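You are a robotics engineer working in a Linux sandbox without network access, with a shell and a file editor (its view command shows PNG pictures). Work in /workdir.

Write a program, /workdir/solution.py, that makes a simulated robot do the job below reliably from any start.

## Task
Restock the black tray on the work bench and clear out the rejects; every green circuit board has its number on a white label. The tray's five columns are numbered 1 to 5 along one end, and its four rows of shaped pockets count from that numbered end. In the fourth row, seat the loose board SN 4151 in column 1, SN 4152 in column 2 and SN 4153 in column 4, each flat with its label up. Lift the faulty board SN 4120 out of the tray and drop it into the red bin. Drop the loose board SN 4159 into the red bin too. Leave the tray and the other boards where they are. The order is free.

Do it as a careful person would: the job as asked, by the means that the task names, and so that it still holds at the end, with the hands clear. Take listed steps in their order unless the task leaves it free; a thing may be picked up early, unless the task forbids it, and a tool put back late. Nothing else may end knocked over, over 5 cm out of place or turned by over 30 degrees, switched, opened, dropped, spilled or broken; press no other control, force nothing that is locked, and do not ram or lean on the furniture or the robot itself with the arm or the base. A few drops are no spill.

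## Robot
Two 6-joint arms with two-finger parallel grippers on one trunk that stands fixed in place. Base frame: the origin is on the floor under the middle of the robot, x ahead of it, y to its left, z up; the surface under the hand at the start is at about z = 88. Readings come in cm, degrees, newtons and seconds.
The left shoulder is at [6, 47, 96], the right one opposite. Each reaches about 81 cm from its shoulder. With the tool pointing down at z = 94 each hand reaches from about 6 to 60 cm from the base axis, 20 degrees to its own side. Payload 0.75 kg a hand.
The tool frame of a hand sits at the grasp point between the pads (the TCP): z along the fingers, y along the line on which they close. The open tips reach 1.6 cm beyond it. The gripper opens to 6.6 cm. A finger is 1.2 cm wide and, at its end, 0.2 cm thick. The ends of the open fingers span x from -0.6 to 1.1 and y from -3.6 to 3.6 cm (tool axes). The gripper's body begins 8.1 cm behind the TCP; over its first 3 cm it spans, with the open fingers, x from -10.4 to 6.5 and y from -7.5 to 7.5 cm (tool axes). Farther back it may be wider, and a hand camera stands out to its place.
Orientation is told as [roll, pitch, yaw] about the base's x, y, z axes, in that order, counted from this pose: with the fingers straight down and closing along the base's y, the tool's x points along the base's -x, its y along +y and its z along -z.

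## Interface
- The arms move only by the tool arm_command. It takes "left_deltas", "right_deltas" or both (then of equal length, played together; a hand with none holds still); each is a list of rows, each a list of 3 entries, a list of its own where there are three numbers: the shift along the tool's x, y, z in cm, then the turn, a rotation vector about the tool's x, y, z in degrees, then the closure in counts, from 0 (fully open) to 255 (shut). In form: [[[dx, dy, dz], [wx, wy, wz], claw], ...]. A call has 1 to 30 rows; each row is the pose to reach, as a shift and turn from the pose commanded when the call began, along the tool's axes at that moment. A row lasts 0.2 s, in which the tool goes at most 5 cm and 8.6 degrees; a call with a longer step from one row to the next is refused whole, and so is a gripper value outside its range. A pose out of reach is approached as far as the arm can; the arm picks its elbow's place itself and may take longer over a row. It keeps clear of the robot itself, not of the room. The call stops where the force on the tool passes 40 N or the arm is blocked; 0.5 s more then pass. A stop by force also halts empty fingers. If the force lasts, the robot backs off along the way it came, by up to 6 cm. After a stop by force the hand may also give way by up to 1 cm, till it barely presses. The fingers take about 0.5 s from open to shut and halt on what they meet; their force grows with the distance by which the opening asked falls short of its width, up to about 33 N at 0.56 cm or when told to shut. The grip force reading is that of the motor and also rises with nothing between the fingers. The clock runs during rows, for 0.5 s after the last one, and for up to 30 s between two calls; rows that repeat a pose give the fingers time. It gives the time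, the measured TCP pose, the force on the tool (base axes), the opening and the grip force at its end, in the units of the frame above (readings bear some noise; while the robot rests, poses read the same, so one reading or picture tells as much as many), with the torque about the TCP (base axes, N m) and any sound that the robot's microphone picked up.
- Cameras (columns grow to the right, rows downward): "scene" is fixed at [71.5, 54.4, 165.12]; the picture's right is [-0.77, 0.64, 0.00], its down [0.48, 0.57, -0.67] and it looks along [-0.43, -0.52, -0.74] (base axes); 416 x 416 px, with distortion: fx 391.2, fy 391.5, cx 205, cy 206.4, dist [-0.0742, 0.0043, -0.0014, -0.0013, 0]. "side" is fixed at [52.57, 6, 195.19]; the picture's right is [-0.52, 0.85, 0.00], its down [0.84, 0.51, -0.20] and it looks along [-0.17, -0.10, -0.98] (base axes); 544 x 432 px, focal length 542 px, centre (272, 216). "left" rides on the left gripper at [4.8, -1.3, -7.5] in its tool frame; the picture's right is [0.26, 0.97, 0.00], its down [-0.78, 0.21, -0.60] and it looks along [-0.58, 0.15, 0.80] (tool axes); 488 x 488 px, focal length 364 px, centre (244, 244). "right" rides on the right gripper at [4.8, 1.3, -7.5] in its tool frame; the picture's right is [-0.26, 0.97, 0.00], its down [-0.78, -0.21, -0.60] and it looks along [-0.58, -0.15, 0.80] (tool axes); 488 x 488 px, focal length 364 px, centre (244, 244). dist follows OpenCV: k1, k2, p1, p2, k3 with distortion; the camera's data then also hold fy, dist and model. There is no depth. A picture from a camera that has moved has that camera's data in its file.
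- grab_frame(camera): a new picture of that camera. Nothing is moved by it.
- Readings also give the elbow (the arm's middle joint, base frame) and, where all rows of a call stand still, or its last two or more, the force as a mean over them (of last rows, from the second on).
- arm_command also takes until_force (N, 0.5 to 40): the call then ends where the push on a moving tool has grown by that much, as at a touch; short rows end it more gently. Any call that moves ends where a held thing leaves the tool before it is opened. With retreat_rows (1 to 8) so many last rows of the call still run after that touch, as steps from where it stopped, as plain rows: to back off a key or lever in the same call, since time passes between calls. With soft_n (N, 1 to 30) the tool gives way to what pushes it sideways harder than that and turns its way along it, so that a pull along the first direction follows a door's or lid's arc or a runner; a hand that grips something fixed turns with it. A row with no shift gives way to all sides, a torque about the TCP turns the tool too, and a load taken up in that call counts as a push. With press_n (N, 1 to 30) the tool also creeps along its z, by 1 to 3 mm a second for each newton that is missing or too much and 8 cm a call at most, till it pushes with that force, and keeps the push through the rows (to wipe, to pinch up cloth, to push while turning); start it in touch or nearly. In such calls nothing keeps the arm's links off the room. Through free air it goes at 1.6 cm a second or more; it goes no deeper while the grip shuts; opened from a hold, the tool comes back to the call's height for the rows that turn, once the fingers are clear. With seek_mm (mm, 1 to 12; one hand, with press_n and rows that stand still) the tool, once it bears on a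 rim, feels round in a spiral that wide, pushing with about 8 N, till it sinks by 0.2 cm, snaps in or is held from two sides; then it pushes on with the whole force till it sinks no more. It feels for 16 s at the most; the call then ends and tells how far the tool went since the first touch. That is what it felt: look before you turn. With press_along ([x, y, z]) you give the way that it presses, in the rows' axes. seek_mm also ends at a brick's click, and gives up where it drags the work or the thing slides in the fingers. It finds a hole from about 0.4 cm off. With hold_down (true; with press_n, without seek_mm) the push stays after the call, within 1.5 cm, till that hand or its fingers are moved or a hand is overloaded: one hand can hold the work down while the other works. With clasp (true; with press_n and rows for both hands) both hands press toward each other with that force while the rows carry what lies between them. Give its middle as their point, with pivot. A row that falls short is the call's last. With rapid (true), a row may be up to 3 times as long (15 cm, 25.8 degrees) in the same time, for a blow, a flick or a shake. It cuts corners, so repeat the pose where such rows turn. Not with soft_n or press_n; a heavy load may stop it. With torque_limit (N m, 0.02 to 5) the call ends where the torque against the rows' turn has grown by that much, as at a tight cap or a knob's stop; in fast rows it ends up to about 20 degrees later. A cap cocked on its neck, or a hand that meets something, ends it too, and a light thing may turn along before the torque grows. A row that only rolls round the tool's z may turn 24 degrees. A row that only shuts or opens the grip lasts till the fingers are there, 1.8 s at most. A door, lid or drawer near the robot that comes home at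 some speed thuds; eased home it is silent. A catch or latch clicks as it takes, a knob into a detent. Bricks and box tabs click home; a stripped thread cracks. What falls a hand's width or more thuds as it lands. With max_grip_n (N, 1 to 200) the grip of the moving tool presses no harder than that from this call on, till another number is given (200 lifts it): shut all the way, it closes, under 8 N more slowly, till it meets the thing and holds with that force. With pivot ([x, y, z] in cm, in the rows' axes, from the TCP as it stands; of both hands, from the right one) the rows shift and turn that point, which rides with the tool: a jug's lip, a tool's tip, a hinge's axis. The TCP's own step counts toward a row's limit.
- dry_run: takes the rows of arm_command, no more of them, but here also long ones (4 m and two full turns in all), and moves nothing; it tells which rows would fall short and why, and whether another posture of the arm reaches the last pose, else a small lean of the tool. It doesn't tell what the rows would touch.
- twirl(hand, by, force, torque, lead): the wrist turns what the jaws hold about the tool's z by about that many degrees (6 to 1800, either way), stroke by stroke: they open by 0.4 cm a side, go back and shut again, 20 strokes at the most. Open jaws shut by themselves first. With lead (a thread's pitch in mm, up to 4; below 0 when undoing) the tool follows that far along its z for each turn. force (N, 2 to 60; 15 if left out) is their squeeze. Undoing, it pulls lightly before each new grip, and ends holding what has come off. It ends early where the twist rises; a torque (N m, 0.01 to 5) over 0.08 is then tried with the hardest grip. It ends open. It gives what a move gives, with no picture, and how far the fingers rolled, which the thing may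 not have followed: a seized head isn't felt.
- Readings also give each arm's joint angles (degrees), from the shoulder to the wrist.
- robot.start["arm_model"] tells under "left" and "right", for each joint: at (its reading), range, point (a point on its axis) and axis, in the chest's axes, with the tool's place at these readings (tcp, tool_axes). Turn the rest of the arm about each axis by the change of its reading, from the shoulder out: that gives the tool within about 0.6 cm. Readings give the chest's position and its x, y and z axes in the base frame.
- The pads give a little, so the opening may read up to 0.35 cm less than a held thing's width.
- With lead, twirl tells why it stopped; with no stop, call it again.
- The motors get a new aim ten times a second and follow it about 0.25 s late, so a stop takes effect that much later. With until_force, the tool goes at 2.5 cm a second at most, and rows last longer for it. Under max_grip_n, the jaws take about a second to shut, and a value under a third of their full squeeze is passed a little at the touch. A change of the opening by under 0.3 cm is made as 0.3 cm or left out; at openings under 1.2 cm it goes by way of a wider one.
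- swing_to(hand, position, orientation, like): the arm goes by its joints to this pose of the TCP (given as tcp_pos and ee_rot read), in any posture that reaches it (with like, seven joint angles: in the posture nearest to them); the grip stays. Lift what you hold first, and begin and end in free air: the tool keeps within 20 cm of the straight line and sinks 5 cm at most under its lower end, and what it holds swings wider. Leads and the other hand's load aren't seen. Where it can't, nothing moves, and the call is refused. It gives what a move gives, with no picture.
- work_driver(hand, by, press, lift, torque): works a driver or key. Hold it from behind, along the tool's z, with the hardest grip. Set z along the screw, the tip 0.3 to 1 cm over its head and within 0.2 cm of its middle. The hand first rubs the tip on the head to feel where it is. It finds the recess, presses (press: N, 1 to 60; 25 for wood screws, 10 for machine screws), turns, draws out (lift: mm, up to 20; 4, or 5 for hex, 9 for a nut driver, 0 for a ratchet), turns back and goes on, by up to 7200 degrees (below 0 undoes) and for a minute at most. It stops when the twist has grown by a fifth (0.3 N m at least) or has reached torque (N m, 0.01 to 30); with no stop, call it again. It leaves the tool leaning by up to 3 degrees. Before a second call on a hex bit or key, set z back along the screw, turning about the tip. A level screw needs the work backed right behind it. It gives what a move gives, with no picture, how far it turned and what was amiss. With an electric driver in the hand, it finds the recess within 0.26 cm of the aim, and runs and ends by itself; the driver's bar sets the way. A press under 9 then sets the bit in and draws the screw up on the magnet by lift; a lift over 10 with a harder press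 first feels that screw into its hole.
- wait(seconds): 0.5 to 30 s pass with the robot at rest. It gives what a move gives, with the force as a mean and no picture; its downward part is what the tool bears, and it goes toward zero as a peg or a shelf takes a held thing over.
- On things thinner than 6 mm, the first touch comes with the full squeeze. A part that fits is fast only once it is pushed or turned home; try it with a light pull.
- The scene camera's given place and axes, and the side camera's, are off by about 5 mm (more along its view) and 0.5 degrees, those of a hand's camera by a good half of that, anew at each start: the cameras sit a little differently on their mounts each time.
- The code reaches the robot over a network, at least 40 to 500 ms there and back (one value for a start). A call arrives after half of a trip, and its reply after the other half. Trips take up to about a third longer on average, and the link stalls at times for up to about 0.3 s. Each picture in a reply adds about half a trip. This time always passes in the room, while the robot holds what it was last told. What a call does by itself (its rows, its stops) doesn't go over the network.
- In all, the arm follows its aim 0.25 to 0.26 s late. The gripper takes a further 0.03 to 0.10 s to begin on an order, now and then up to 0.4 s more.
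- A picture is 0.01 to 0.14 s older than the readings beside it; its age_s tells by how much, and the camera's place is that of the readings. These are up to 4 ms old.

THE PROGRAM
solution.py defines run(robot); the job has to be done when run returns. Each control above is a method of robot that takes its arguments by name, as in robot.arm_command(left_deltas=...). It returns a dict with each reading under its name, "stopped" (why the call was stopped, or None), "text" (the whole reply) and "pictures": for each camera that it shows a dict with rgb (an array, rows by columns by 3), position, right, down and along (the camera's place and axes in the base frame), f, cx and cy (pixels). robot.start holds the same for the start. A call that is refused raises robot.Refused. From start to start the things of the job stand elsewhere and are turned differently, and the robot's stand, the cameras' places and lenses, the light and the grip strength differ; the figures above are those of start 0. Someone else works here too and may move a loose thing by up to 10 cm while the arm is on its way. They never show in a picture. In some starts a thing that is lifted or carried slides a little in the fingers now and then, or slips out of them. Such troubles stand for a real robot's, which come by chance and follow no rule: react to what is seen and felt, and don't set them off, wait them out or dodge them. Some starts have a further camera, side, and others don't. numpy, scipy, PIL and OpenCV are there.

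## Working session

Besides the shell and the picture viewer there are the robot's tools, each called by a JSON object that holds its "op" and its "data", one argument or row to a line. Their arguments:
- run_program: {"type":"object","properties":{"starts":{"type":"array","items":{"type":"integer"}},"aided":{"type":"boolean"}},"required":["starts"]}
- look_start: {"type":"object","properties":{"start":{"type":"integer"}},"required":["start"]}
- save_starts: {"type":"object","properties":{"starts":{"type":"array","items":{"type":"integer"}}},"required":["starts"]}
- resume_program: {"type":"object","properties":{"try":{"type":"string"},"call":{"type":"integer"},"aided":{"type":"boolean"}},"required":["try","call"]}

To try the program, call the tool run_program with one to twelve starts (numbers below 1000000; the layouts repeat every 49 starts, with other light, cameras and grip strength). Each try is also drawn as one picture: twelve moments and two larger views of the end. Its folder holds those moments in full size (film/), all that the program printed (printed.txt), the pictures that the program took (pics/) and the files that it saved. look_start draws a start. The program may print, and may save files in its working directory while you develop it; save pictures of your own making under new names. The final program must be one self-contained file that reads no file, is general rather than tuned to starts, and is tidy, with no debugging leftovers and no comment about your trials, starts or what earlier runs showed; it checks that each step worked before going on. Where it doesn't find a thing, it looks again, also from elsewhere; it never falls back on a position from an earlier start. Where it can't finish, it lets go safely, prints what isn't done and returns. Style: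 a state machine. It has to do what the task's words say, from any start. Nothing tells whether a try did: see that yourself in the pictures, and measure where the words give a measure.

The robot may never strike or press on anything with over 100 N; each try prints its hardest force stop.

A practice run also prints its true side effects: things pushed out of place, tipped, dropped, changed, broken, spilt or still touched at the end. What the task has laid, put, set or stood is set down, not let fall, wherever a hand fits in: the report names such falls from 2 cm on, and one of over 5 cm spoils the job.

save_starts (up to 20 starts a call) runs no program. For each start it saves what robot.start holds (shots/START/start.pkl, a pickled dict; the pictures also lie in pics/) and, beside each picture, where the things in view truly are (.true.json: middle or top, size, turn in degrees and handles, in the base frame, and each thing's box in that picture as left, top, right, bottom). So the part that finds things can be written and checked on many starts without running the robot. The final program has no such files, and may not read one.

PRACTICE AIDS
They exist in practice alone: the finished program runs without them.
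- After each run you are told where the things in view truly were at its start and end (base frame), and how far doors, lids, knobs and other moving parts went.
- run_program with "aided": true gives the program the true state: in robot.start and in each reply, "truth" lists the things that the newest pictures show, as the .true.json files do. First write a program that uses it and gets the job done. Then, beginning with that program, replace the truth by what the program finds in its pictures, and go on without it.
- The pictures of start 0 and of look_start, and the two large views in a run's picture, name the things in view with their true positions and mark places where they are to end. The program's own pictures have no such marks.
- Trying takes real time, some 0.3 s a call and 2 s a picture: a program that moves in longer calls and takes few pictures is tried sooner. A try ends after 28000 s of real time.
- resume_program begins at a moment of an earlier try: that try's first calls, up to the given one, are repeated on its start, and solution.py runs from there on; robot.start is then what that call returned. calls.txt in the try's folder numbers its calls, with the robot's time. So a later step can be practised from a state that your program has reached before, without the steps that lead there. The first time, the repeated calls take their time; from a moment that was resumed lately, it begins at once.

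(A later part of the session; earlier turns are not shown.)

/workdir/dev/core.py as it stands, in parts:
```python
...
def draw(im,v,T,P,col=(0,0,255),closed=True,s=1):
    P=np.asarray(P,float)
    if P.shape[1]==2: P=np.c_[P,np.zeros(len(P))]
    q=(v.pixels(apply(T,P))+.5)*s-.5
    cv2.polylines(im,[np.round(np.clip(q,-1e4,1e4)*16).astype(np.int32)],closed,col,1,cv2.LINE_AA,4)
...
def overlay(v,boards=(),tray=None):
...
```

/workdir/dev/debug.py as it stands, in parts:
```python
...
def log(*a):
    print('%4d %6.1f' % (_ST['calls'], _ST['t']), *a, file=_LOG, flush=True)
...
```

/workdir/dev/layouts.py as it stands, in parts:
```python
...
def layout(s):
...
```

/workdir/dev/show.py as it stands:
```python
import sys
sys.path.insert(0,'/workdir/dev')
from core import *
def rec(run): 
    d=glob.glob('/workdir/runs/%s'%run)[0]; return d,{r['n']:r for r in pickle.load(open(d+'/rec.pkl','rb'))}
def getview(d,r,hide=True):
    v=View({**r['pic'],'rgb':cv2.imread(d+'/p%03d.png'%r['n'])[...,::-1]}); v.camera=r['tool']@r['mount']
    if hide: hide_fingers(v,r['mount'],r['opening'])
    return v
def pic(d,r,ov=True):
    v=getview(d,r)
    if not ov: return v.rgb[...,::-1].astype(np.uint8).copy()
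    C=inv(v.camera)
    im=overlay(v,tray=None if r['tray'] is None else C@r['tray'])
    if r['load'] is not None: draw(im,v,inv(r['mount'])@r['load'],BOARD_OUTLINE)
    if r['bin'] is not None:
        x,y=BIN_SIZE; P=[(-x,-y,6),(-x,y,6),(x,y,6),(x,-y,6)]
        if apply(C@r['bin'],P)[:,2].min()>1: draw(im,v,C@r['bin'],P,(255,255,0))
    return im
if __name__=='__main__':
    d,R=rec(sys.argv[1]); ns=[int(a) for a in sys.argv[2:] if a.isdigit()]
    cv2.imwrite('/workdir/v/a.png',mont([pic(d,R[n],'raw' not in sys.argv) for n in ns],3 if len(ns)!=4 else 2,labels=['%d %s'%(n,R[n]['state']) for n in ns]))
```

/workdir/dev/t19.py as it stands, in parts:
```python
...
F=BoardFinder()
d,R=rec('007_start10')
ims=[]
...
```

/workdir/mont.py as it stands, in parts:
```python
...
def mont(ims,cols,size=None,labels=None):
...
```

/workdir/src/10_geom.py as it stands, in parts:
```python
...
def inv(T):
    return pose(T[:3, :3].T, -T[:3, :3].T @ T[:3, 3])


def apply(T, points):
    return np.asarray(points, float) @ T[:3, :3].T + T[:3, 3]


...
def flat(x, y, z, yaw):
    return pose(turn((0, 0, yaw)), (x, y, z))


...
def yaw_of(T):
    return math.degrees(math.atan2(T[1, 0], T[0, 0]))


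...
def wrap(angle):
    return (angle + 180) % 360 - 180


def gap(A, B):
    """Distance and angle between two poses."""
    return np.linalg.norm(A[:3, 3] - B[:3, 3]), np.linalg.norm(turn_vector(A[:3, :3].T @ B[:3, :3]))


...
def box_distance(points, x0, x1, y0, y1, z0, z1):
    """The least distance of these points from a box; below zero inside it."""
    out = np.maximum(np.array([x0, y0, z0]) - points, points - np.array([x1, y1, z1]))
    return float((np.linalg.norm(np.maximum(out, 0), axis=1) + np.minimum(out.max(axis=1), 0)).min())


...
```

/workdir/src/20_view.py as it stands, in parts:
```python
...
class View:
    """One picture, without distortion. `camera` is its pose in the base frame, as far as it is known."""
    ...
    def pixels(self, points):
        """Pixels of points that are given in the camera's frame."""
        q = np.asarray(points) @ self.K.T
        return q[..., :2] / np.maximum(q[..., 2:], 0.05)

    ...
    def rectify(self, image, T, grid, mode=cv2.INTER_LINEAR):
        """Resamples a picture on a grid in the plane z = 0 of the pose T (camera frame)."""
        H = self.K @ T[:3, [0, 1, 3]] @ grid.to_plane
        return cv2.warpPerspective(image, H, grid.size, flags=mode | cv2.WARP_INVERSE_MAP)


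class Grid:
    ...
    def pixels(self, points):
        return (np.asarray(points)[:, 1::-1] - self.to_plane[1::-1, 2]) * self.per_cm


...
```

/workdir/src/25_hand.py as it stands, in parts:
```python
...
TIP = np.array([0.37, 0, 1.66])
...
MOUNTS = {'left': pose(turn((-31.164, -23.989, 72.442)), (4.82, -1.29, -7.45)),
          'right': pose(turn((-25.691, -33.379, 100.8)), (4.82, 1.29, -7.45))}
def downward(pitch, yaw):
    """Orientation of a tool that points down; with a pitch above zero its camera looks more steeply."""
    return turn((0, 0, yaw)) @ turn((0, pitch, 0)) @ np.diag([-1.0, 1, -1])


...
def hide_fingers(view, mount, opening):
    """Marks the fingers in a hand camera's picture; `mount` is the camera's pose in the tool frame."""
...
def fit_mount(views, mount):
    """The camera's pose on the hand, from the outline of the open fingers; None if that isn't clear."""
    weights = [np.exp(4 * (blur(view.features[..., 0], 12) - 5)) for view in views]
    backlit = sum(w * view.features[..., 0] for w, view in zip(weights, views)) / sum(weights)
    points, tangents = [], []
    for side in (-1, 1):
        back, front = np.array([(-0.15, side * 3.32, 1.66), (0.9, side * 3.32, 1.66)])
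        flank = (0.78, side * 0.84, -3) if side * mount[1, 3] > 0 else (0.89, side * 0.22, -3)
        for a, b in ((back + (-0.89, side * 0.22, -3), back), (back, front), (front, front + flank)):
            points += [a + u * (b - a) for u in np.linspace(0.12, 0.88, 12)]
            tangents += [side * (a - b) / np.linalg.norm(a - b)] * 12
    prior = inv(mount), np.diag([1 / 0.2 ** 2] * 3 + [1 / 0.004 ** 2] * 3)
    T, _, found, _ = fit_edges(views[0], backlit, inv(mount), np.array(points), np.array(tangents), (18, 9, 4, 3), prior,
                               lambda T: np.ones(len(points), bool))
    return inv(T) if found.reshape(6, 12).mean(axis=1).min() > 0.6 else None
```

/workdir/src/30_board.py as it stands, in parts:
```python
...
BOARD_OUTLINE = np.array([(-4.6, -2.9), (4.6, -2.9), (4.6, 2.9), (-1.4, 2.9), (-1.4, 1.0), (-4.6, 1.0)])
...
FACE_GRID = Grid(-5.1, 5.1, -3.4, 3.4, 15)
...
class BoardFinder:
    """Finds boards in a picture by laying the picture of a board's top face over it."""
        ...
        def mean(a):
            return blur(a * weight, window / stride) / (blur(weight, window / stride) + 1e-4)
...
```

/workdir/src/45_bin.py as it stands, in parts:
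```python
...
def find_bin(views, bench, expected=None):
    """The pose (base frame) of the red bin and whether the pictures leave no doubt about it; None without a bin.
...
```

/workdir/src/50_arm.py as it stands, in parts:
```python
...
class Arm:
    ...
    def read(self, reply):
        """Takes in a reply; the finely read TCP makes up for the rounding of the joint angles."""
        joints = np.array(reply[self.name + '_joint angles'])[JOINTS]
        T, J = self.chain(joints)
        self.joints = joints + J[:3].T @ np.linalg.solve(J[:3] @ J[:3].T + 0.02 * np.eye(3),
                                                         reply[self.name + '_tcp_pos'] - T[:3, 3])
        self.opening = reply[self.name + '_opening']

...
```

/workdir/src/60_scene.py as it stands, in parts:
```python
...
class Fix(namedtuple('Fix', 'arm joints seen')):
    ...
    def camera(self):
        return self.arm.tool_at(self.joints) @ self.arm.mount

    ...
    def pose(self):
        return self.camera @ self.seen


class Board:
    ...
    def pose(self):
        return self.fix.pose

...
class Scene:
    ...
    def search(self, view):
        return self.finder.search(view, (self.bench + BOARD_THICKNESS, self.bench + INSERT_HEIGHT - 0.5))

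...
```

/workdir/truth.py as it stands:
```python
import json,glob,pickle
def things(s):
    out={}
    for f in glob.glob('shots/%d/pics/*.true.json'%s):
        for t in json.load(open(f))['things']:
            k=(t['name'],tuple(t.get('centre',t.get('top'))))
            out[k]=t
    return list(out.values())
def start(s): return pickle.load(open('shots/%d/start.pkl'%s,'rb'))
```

```bash
cd /workdir && cat > dev/t20.py <<'EOF'
from show import *
import inspect
src=open('/workdir/src/25_hand.py').read()
src=src.replace("    return inv(T) if found.reshape(6, 12).mean(axis=1).min() > 0.6 else None","    return inv(T),found.reshape(6, 12).mean(axis=1),backlit,np.array(points),found")
exec(src)
ims=[]
for run,ns in (('007_start6',[13]),('007_start6',[14]),('007_start6',[8,9,10,11,12,13,14]),('007_start10',[9]),('007_start10',[1]),('007_start5',[7])):
    d,R=rec(run); a=R[ns[0]]['arm']
    V=[getview(d,R[n],False) for n in ns]
    M,f,b,P,fd=fit_mount(V,MOUNTS[a]); print(run,ns,a,f,(M-MOUNTS[a])[:3,3])
    im=cv2.cvtColor(np.clip((b-3)*100,0,255).astype(np.uint8),cv2.COLOR_GRAY2BGR)
    for p,o in zip(V[0].pixels(apply(inv(M),P)),fd): cv2.circle(im,tuple(int(round(x)) for x in p),1,(0,255,0) if o else (0,0,255),-1)
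    ims.append(im)
cv2.imwrite('v/a.png',mont(ims,3))
EOF
python3 dev/t20.py
```

```text
007_start6 [13] right [0.42 1.   1.   0.08 0.83 0.  ] [-0.09  0.18 -0.12]
007_start6 [14] right [1. 1. 1. 1. 1. 1.] [-0.32 -0.13  0.49]
007_start6 [8, 9, 10, 11, 12, 13, 14] right [1.   1.   1.   1.   1.   0.92] [-0.32 -0.13  0.49]
007_start10 [9] right [1.   1.   1.   0.83 1.   0.67] [ 0.24 -0.35 -0.11]
007_start10 [1] left [0.67 1.   0.5  0.92 1.   1.  ] [ 0.04  0.13 -0.26]
007_start5 [7] left [0.83 1.   0.75 1.   1.   1.  ] [ 0.18 -0.07  0.1 ]
```

View /workdir/v/a.png

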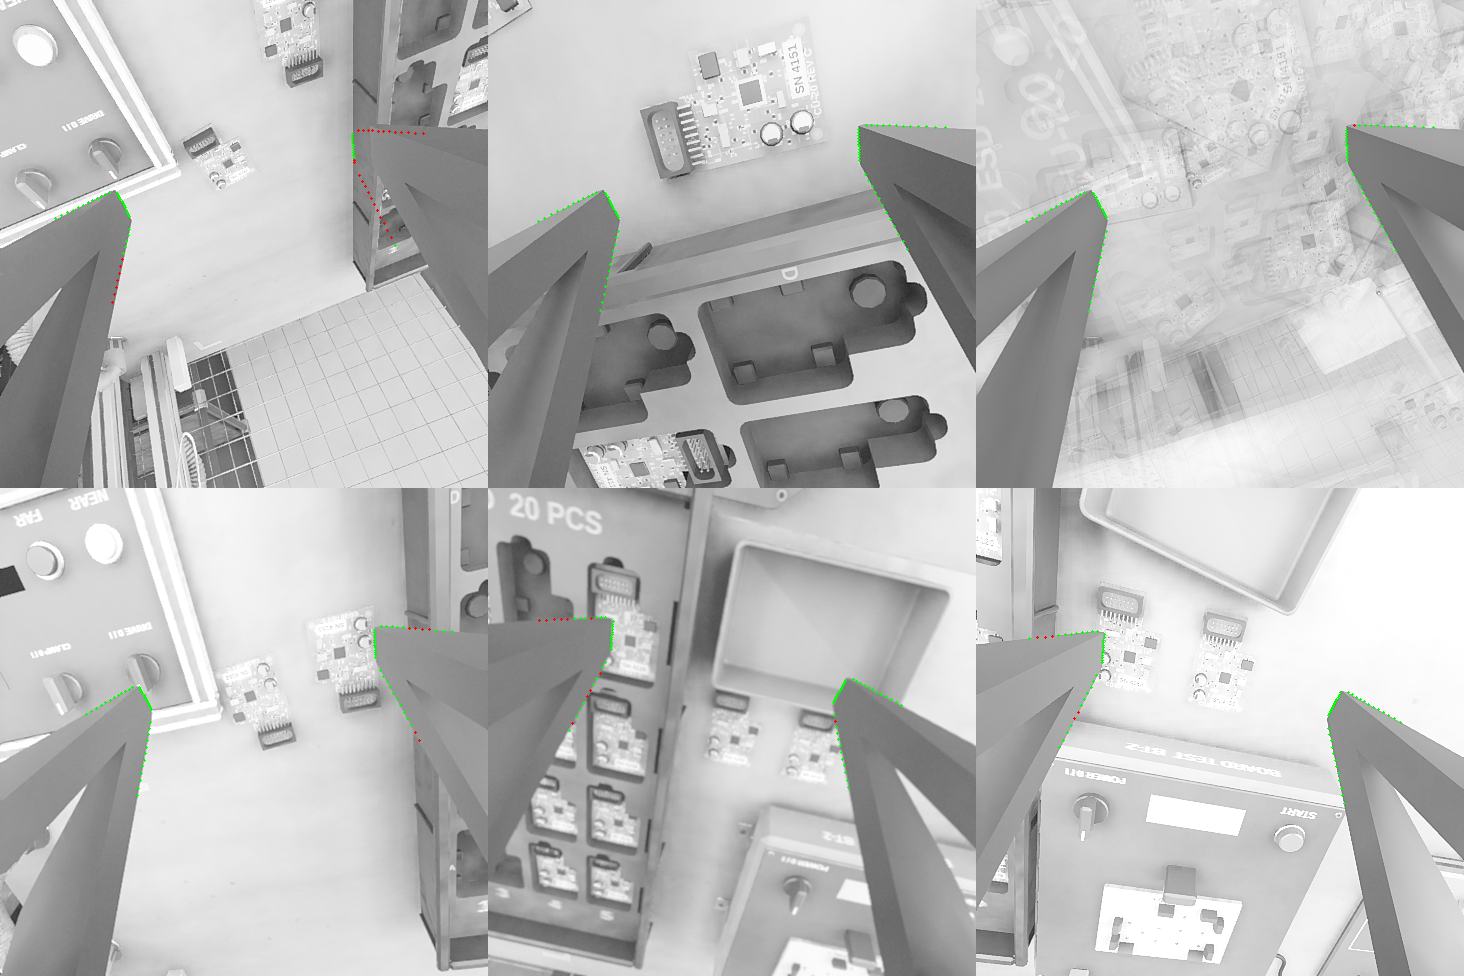

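```bash
cd /workdir && cat > dev/t21.py <<'EOF'
from show import *
F=BoardFinder()
d,R=rec('007_start0')
ims=[]
for hand in ('left','right'):
  for yaw,op in ((-90,1.6),(90,1.6),(0,3.5),(180,3.5)):
    out=[]
    for lean in (-25,0,25):
        v=View({**R[1]['pic'],'rgb':np.full((488,488,3),200,np.uint8)}); hide_fingers(v,MOUNTS[hand],op)
        Rr=downward(lean,yaw); G=pose(Rr,np.array([-3.415,-.95,.45])-Rr@TIP); T=inv(G@MOUNTS[hand])
        out.append(round(float((v.rectify(v.clear,T,FACE_GRID,cv2.INTER_NEAREST)*F.body).sum()/F.body.sum()),2))
        if lean==0:
            im=(v.clear[...,None]*np.uint8([150,150,150])+50).astype(np.uint8); draw(im,v,T,BOARD_OUTLINE); ims.append(cv2.resize(im,None,fx=.6,fy=.6))
    print(hand,yaw,out)
cv2.imwrite('v/a.png',mont(ims,4))
EOF
python3 dev/t21.py
```

```text
left -90 [0.54, 0.55, 0.59]
left 90 [0.41, 0.39, 0.37]
left 0 [0.91, 0.92, 0.91]
left 180 [0.54, 0.5, 0.56]
right -90 [0.54, 0.51, 0.54]
right 90 [0.42, 0.4, 0.39]
right 0 [0.74, 0.77, 0.77]
right 180 [0.59, 0.56, 0.63]
```

View /workdir/v/a.png

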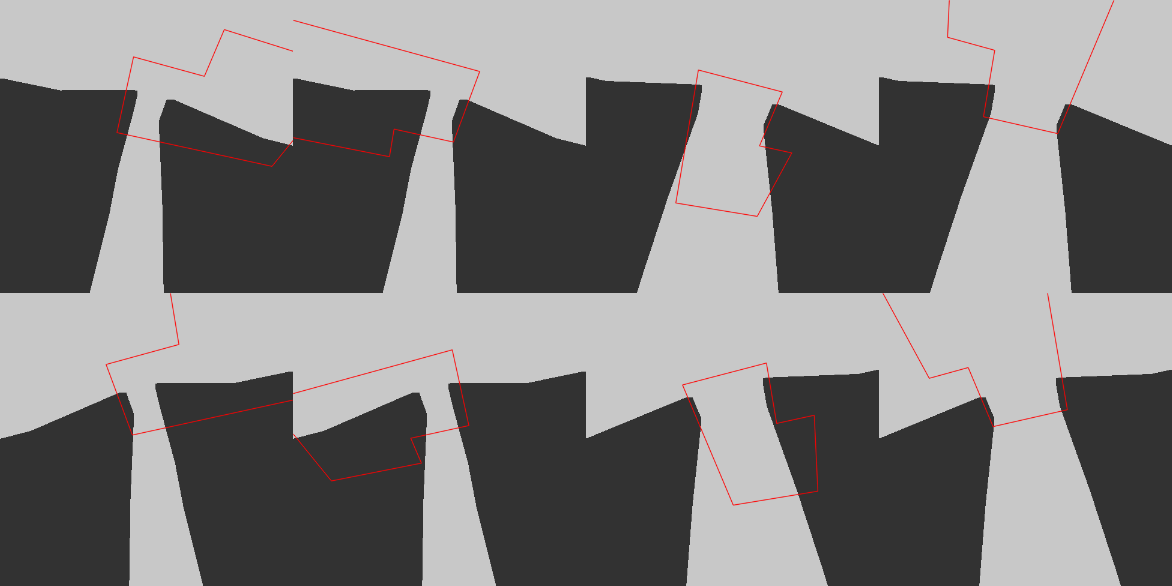

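```bash
cd /workdir && python3 - <<'EOF'
import re,numpy as np,glob
np.set_printoptions(precision=2,suppress=True,linewidth=200)
rows=[]
for f in glob.glob('runs/007_start[056]/log.txt'):
    for l in open(f):
        if ' play ' in l:
            n=int(re.search(r'play n(\d+)',l).group(1)); v=[np.array(x.split(),float) for x in re.findall(r'\[([^\]]*)\]',l)]
            rows.append((n,*v))
for name,sel in (('long',lambda r:r[0]>=8),('mid',lambda r:4<=r[0]<8)):
    R=[r for r in rows if sel(r)]; X=np.array([r[4] for r in R]); E=np.array([r[2] for r in R])
    print(name,len(R),'xyz pct',np.percentile(X,[1,5,50,95,99],axis=0).T,'joint rms',E.std(0))
# error against direction of move
for j in range(6):
    D=np.array([r[1][j] for r in rows]); E=np.array([r[2][j] for r in rows]); S=np.array([r[3][j] for r in rows])
    out=[]
    for lo,hi in ((-99,-3),(-3,-.5),(.5,3),(3,99)):
        for sg in (-1,1):
            m=(D>lo)&(D<=hi)&(np.sign(S)==sg)
            out.append('%5.2f±%.2f(%d)'%(E[m].mean(),E[m].std(),m.sum()) if m.sum()>2 else '-')
    print(j,out)
EOF
```

```text
long 226 xyz pct [[-0.43 -0.29 -0.01  0.18  0.24]
 [-0.38 -0.26  0.    0.29  0.38]
 [-1.21 -0.68  0.04  0.56  0.85]] joint rms [0.46 0.58 0.54 0.5  0.34 0.44]
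mid 113 xyz pct [[-0.39 -0.27 -0.02  0.13  0.25]
 [-0.29 -0.16  0.    0.19  0.26]
 [-1.18 -0.87 -0.06  0.33  0.43]] joint rms [0.14 0.45 0.49 0.21 0.31 0.25]
0 ['-0.37±0.46(37)', '-0.58±0.56(29)', ' 0.02±0.11(24)', '-0.16±0.09(7)', ' 0.21±0.14(12)', '-0.04±0.16(11)', ' 0.32±0.27(34)', ' 0.22±0.23(47)']
1 ['-0.31±0.40(66)', ' 0.18±0.66(36)', ' 0.24±0.58(39)', ' 0.39±0.59(34)', '-0.47±0.39(15)', '-0.07±0.30(29)', '-0.13±0.50(42)', ' 0.36±0.45(42)']
2 ['-0.18±0.52(76)', ' 0.17±0.84(35)', ' 0.23±0.32(33)', ' 0.26±0.25(22)', '-0.21±0.39(13)', '-0.07±0.59(51)', '-0.12±0.43(57)', '-0.03±0.37(74)']
3 [' 0.05±0.56(45)', '-0.21±0.49(42)', ' 0.01±0.21(16)', '-0.24±0.29(14)', ' 0.22±0.31(14)', ' 0.03±0.41(20)', ' 0.06±0.57(36)', '-0.05±0.37(40)']
4 [' 0.06±0.24(68)', ' 0.03±0.31(54)', '-0.00±0.36(46)', ' 0.00±0.34(27)', ' 0.11±0.36(17)', '-0.08±0.29(22)', '-0.01±0.46(49)', ' 0.04±0.32(78)']
5 ['-0.15±0.40(53)', '-0.31±0.54(48)', ' 0.05±0.25(27)', '-0.19±0.29(17)', ' 0.09±0.33(12)', ' 0.03±0.27(14)', ' 0.18±0.35(34)', ' 0.05±0.37(64)']
```

```bash
cd /workdir && cat > dev/t22.py <<'EOF'
from show import *
from layouts import layout
F=BoardFinder()
ims=[]
for run,s in (('007_start0',0),('007_start5',5),('007_start6',6)):
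    d,R=rec(run); L=layout(s); last=[r for r in R.values() if r['arm']=='left'][-1]
    for n,r in R.items():
        if r['arm']!='left' or r['load'] is not None or r['tool'][1,3]<18 or r['state']=='take' or n>70 and s==0: continue
        v=getview(d,r); S=[x for x in F.search(v,(88.16,)) if x.share>0.7]
        if not S: continue
        x=min(S,key=lambda x:x.pose[2,3]); B=v.camera@x.pose
        Bt=min(L['boards'],key=lambda T:gap(T,B)[0])
        if gap(B,Bt)[0]>3: continue
        t=time.time(); f=find_bin([v],B[2,3]-.16)
        if f is None: print(run,n,r['state'],'none'); continue
        Bf=flat(*B[:3,3],yaw_of(B)); g=(-3.415,-.92,.45)
        dist=lambda Bn,Bd: box_distance(apply(inv(Bn)@Bd,[g]),-8,8,-5.75,5.75,-1,6)
        print(run,n,r['state'],'sure',f[1],'rel',(inv(Bf)@f[0])[:2,3]-(inv(Bt)@L['bin'])[:2,3],'yaw %.1f'%(wrap(2*(yaw_of(inv(Bf)@f[0])-yaw_of(inv(Bt)@L['bin'])))/2),'d %.2f true %.2f'%(dist(f[0],Bf),dist(L['bin'],Bt)),'%.1fs'%(time.time()-t))
        if len(ims)<6 and r['state'] in('inspect','approach') and (s!=0 or len(ims)<2):
            im=overlay(v,[x]); T=inv(v.camera)@Bf@inv(Bt)@L['bin']
            for z in (0,6): draw(im,v,T,[(-8,-5.75,z),(-8,5.75,z),(8,5.75,z),(8,-5.75,z)],(255,255,0))
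            ims.append(im)
cv2.imwrite('v/a.png',mont(ims,3))
EOF
python3 dev/t22.py
```

```text
007_start0 7 calibrate sure True rel [-0.23 -0.38] yaw -0.1 d 3.57 true 3.33 0.1s
007_start0 19 calibrate sure True rel [-0.13 -0.28] yaw 0.8 d 3.38 true 3.33 0.0s
007_start0 54 inspect none
007_start0 55 inspect none
007_start0 56 inspect none
007_start0 57 inspect none
007_start0 58 inspect none
007_start0 59 inspect none
007_start0 60 inspect none
007_start0 61 inspect none
007_start0 62 approach sure False rel [-0.25 -0.71] yaw -7.2 d 4.16 true 3.33 0.0s
007_start5 7 calibrate sure True rel [-0.07 -0.17] yaw -0.5 d 5.17 true 5.10 0.0s
007_start5 19 calibrate sure True rel [-0.09 -0.26] yaw 0.4 d 5.10 true 5.10 0.0s
007_start5 53 inspect none
007_start5 54 inspect none
007_start5 55 approach sure False rel [-0.44 -0.6 ] yaw 1.5 d 3.83 true 3.38 0.0s
007_start5 63 inspect none
007_start5 64 approach none
007_start6 69 inspect none
007_start6 70 approach none
007_start6 78 inspect none
007_start6 79 inspect none
007_start6 80 inspect none
007_start6 81 approach none
```

View /workdir/v/a.png

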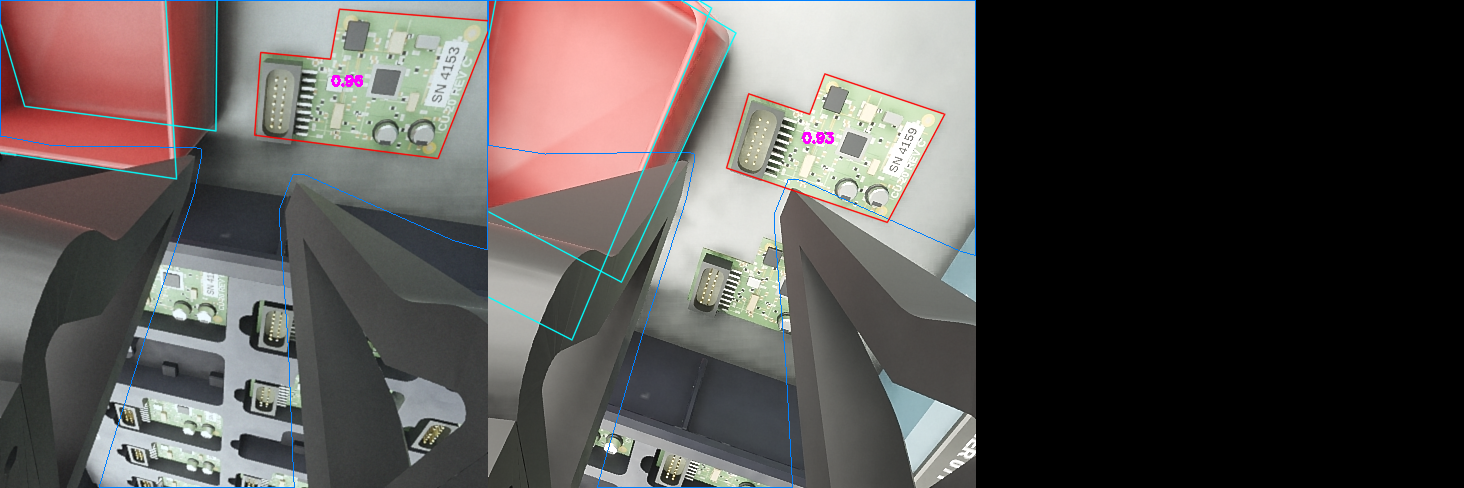

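```bash
cd /workdir && wc -l src/*.py dev/*.py && cat build.py
```

```text
    24 src/00_head.py
    85 src/10_geom.py
   108 src/20_view.py
    56 src/25_hand.py
    57 src/28_label.py
   155 src/30_board.py
    79 src/40_tray.py
    67 src/45_bin.py
   213 src/50_arm.py
   184 src/60_scene.py
   416 src/70_job.py
    34 dev/core.py
    98 dev/debug.py
    20 dev/e1.py
    29 dev/e2.py
    33 dev/e3.py
     4 dev/ed.py
    39 dev/explib.py
    22 dev/layouts.py
    34 dev/mkboard.py
    47 dev/mkboard2.py
    22 dev/mkboard3.py
    12 dev/mkdata.py
    22 dev/show.py
    12 dev/t1.py
    18 dev/t10.py
    10 dev/t11.py
    24 dev/t12.py
    23 dev/t13.py
    20 dev/t14.py
    12 dev/t15.py
    13 dev/t16.py
    20 dev/t17.py
     6 dev/t18.py
    20 dev/t19.py
    37 dev/t2.py
    14 dev/t20.py
    15 dev/t21.py
    23 dev/t22.py
    17 dev/t3.py
    19 dev/t4.py
    22 dev/t5.py
    11 dev/t6.py
    26 dev/t7.py
    56 dev/t8.py
    11 dev/t9.py
  2289 total
import glob,sys,textwrap
parts=[open(f).read().strip('\n') for f in sorted(glob.glob('/workdir/src/*.py'))]
face=open('/workdir/dev/face.txt').read().replace('\n','')
data="# ---------------------------------------------------------------- data\n\n# The top face of a board, as a JPEG picture on FACE_GRID.\nBOARD_FACE = (\n"+'\n'.join("    '%s'"%l for l in textwrap.wrap(face,116))+")\n"
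s='\n\n\n'.join(parts)+'\n\n\n'+data
if 'dev' in sys.argv: s+=open('/workdir/dev/debug.py').read()
open('/workdir/solution.py','w').write(s)
compile(s,'solution.py','exec'); print(len(s.splitlines()),'lines')
```

```bash
cd /workdir && cat src/00_head.py src/10_geom.py src/20_view.py src/25_hand.py
```

```text
"""Restocks the tray with three circuit boards and drops two rejects into the red bin.

The hand cameras find everything. The tray's pockets also serve to calibrate the arms' joints. Boards are held by their
connector, and each one is steered into its pocket with pictures that show the board and the pocket's rim together.
"""
import base64
import itertools
import math
from collections import namedtuple

import cv2
import numpy as np
from scipy.optimize import least_squares
from scipy.spatial.transform import Rotation

BIN = 'bin'
# Each board's number, whether it begins in the tray, and where it belongs: a pocket (row, column) or the bin.
ORDERS = [(4151, False, (4, 1)), (4152, False, (4, 2)), (4153, False, (4, 4)), (4159, False, BIN), (4120, True, BIN)]
BENCH = 88.0


class Setback(Exception):
    """A step didn't work."""

# ---------------------------------------------------------------- geometry (cm, degrees)

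def pose(R=None, p=(0, 0, 0)):
    T = np.eye(4)
    T[:3, :3] = np.eye(3) if R is None else R
    T[:3, 3] = p
    return T


def inv(T):
    return pose(T[:3, :3].T, -T[:3, :3].T @ T[:3, 3])


def apply(T, points):
    return np.asarray(points, float) @ T[:3, :3].T + T[:3, 3]


def turn(vector):
    """Rotation matrix of a rotation vector in degrees."""
    return cv2.Rodrigues(np.radians(np.asarray(vector, float)))[0]


def turn_vector(R):
    return Rotation.from_matrix(R[:3, :3]).as_rotvec(degrees=True)


def twist(v):
    """Pose of a small motion: three shifts, three turns in radians."""
    return pose(cv2.Rodrigues(np.asarray(v[3:6], float))[0], v[:3])


def flat(x, y, z, yaw):
    return pose(turn((0, 0, yaw)), (x, y, z))


def raised(T, height):
    return pose(T[:3, :3], T[:3, 3] + (0, 0, height))


def between(A, B, share):
    return pose(A[:3, :3] @ turn(share * turn_vector(A[:3, :3].T @ B[:3, :3])), A[:3, 3] + share * (B[:3, 3] - A[:3, 3]))


def rotation_of(axes):
    """The rotation whose x, y and z axes are these rounded rows."""
    u, _, v = np.linalg.svd(np.array(axes, float).T)
    return u @ v


def yaw_of(T):
    return math.degrees(math.atan2(T[1, 0], T[0, 0]))


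def tilt_of(T):
    return math.degrees(math.acos(np.clip(T[2, 2], -1, 1)))


def wrap(angle):
    return (angle + 180) % 360 - 180


def gap(A, B):
    """Distance and angle between two poses."""
    return np.linalg.norm(A[:3, 3] - B[:3, 3]), np.linalg.norm(turn_vector(A[:3, :3].T @ B[:3, :3]))


def box_corners(x0, x1, y0, y1, z0, z1):
    return np.array([(x, y, z) for x in (x0, x1) for y in (y0, y1) for z in (z0, z1)], float)


def box_distance(points, x0, x1, y0, y1, z0, z1):
    """The least distance of these points from a box; below zero inside it."""
    out = np.maximum(np.array([x0, y0, z0]) - points, points - np.array([x1, y1, z1]))
    return float((np.linalg.norm(np.maximum(out, 0), axis=1) + np.minimum(out.max(axis=1), 0)).min())


def blur(image, sigma):
    return cv2.GaussianBlur(image, (0, 0), sigma) if sigma > 0.3 else image


def fill_hull(mask, pixels, value):
    pixels = np.clip(np.asarray(pixels), -1e4, 1e4)
    cv2.fillConvexPoly(mask, cv2.convexHull(np.round(pixels * 16).astype(np.int32)), value, shift=4)


# ---------------------------------------------------------------- pictures

class View:
    """One picture, without distortion. `camera` is its pose in the base frame, as far as it is known."""

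    def __init__(self, picture):
        self.K = np.array([[picture['f'], 0, picture['cx'] - 0.5],
                           [0, picture.get('fy', picture['f']), picture['cy'] - 0.5], [0, 0, 1.0]])
        rgb = np.ascontiguousarray(picture['rgb'])
        if picture.get('dist') is not None:
            rgb = cv2.undistort(rgb, self.K, np.asarray(picture['dist'], float))
        self.rgb = rgb.astype(np.float32)
        self.size = rgb.shape[1], rgb.shape[0]
        axes = np.array([picture['right'], picture['down'], picture['along']], float).T
        self.camera = pose(Rotation.from_matrix(axes).as_matrix(), picture['position'])
        self.clear = np.ones(rgb.shape[:2], np.uint8)
        self.features = features(self.rgb)

    def pixels(self, points):
        """Pixels of points that are given in the camera's frame."""
        q = np.asarray(points) @ self.K.T
        return q[..., :2] / np.maximum(q[..., 2:], 0.05)

    def inside(self, pixels, border=0):
        return np.all((pixels >= border) & (pixels <= np.array(self.size) - 1 - border), axis=-1)

    def on_level(self, pixels, z):
        """Where the rays through these pixels meet the height z."""
        rays = np.c_[pixels, np.ones(len(pixels))] @ (self.camera[:3, :3] @ np.linalg.inv(self.K)).T
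        return self.camera[:3, 3] + rays * ((z - self.camera[2, 3]) / np.minimum(rays[:, 2], -1e-3))[:, None]

    def rectify(self, image, T, grid, mode=cv2.INTER_LINEAR):
        """Resamples a picture on a grid in the plane z = 0 of the pose T (camera frame)."""
        H = self.K @ T[:3, [0, 1, 3]] @ grid.to_plane
        return cv2.warpPerspective(image, H, grid.size, flags=mode | cv2.WARP_INVERSE_MAP)


class Grid:
    """Samples of a plane: rows run along its x, columns along its y."""

    def __init__(self, x0, x1, y0, y1, per_cm):
        self.per_cm = per_cm
        self.size = round((y1 - y0) * per_cm), round((x1 - x0) * per_cm)
        step = 1 / per_cm
        self.to_plane = np.array([[0, step, x0 + step / 2], [step, 0, y0 + step / 2], [0, 0, 1]])
        self.y, self.x = np.meshgrid(y0 + step * (np.arange(self.size[0]) + 0.5),
                                     x0 + step * (np.arange(self.size[1]) + 0.5))

    def pixels(self, points):
        return (np.asarray(points)[:, 1::-1] - self.to_plane[1::-1, 2]) * self.per_cm


def features(rgb):
    """Two channels that depend little on the light: log brightness and greenness."""
    r, g, b = cv2.split(rgb)
    total = r + g + b
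    return cv2.merge([np.log(total / 3 + 12), np.clip((g - (r + 3 * b) / 4) / (total + 90), 0, 0.12)])


def find_edges(view, image, T, points, tangents, reach):
    """Looks, across each model edge, for the step from dark (left of the tangent) to bright.

    Gives the pixels found, the edges' normals in the picture and the heights of the steps."""
    at = view.pixels(apply(T, points))
    along = view.pixels(apply(T, points + 0.02 * tangents)) - at
    along /= np.linalg.norm(along, axis=1, keepdims=True) + 1e-9
    normals = np.c_[-along[:, 1], along[:, 0]]
    steps = np.arange(-reach - 3, reach + 4)
    line = at[:, None] + steps[:, None] * normals[:, None]
    profile = np.mean([np.exp(cv2.remap(image, (line + k * along[:, None]).astype(np.float32), None, cv2.INTER_LINEAR))
                       for k in (-1.5, 0, 1.5)], axis=0)
    bright, dark = profile[:, 3:-1] + 0.5 * profile[:, 4:], profile[:, 1:-3] + 0.5 * profile[:, :-4]
    before, peak, after = ((bright - dark)[:, k:k + 2 * reach + 1] for k in range(3))
    step = np.log(bright / dark)[:, 1:-1] * (peak >= np.maximum(before, after))
    k = np.argmax(np.minimum(step, 0.3 + 0.1 * step) * (1 - 0.5 * (steps[3:-3] / reach) ** 2), axis=1)
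    before, peak, after, step = (a[np.arange(len(k)), k] for a in (before, peak, after, step))
    offset = steps[k + 3] + np.clip(0.5 * (before - after) / np.minimum(before - 2 * peak + after, -1e-6), -1, 1)
    return at + offset[:, None] * normals, normals, step


def fit_edges(view, image, T, points, tangents, reaches, prior, shown):
    """Refines the pose T (camera frame) of an edge model; `shown` tells which of its points can be seen.

    Gives the pose, the points that were looked for, those that were found, and the pose's information matrix."""
    looked = found = np.zeros(len(points), bool)
    A = np.zeros((6, 6))
    for reach in reaches:
        looked = shown(T)
        found = np.zeros(len(points), bool)
        if looked.sum() < 12:
            break
        model = points[looked]
        target, normals, step = find_edges(view, image, T, model, tangents[looked], reach)
        for scale in (reach, 0.5 * reach, 0.3 * reach):
            P = apply(T, model)
            at = view.pixels(P)
            error = np.sum((target - at) * normals, axis=1)
            weight = np.clip(step / 0.25, 0, 1) * np.clip(1 - (error / max(scale, 1.2)) ** 2, 0, 1) ** 2
            d = (normals @ view.K[:2] - np.outer(np.sum(normals * at, axis=1), [0, 0, 1])) / P[:, 2:] @ T[:3, :3]
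            J = np.c_[d, np.cross(model, d)]
            A = (J.T * weight) @ J / max(scale / 2, 1) ** 2
            off = inv(T) @ prior[0]
            b = J.T @ (weight * error) / max(scale / 2, 1) ** 2 + prior[1] @ np.r_[off[:3, 3], np.radians(turn_vector(off))]
            T = T @ twist(np.linalg.solve(A + prior[1], b))
        found[looked] = (step > 0.1) & (np.abs(error) < 1.2)
    return T, looked, found, A


# ---------------------------------------------------------------- the hand (tool frame)

FULL_OPENING = 6.6
TIP = np.array([0.37, 0, 1.66])
WRIST = np.array([0, 0, -20.0])
# Sections of a finger: z, its span in x, and its span in y counted from half the opening.
FINGER = [(1.66, -0.2, 0.95, 0.0, 0.15), (-2.2, -1.4, 2.1, 0.28, 2.1), (-4.6, -2.2, 3.3, 0.4, 2.7),
          (-6.0, -2.3, 2.8, 0.4, 2.7)]
# Faces of the gripper's body that look toward the fingertips: spans in x and y, and z.
BODY_FACES = [(-2.7, 2.7, -7.5, 7.5, -8.0), (3.0, 6.5, -3.0, 3.0, -6.5), (-10.4, -4.0, -4.5, 4.5, -9.5)]
BODY = np.array([(x, y, z) for x0, x1, y0, y1, z in BODY_FACES
                 for x in np.linspace(x0, x1, 5) for y in np.linspace(y0, y1, 11)])
MOUNTS = {'left': pose(turn((-31.164, -23.989, 72.442)), (4.82, -1.29, -7.45)),
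          'right': pose(turn((-25.691, -33.379, 100.8)), (4.82, 1.29, -7.45))}


def downward(pitch, yaw):
    """Orientation of a tool that points down; with a pitch above zero its camera looks more steeply."""
    return turn((0, 0, yaw)) @ turn((0, pitch, 0)) @ np.diag([-1.0, 1, -1])


def finger_corners(opening, side):
    return np.array([(x, side * (opening / 2 + y), z) for z, x0, x1, y0, y1 in FINGER for x in (x0, x1) for y in (y0, y1)])


def hand_points(opening):
    """Points on the edges of the fingers and on the gripper's body."""
    fingers = [finger_corners(opening, side) for side in (-1, 1)]
    return np.vstack([BODY] + [c[:-4] + u * (c[4:] - c[:-4]) for c in fingers for u in np.linspace(0, 1, 7)])


def hide_fingers(view, mount, opening):
    """Marks the fingers in a hand camera's picture; `mount` is the camera's pose in the tool frame."""
    for side in (-1, 1):
        corners = finger_corners(opening, side)
        for k in range(0, len(corners) - 4, 4):
            fill_hull(view.clear, view.pixels(apply(inv(mount), corners[k:k + 8])), 0)
    view.clear = cv2.erode(view.clear, np.ones((9, 9), np.uint8))


def fit_mount(views, mount):
    """The camera's pose on the hand, from the outline of the open fingers; None if that isn't clear."""
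    weights = [np.exp(4 * (blur(view.features[..., 0], 12) - 5)) for view in views]
    backlit = sum(w * view.features[..., 0] for w, view in zip(weights, views)) / sum(weights)
    points, tangents = [], []
    for side in (-1, 1):
        back, front = np.array([(-0.15, side * 3.32, 1.66), (0.9, side * 3.32, 1.66)])
        flank = (0.78, side * 0.84, -3) if side * mount[1, 3] > 0 else (0.89, side * 0.22, -3)
        for a, b in ((back + (-0.89, side * 0.22, -3), back), (back, front), (front, front + flank)):
            points += [a + u * (b - a) for u in np.linspace(0.12, 0.88, 12)]
            tangents += [side * (a - b) / np.linalg.norm(a - b)] * 12
    prior = inv(mount), np.diag([1 / 0.2 ** 2] * 3 + [1 / 0.004 ** 2] * 3)
    T, _, found, _ = fit_edges(views[0], backlit, inv(mount), np.array(points), np.array(tangents), (18, 9, 4, 3), prior,
                               lambda T: np.ones(len(points), bool))
    return inv(T) if found.reshape(6, 12).mean(axis=1).min() > 0.6 else None
```

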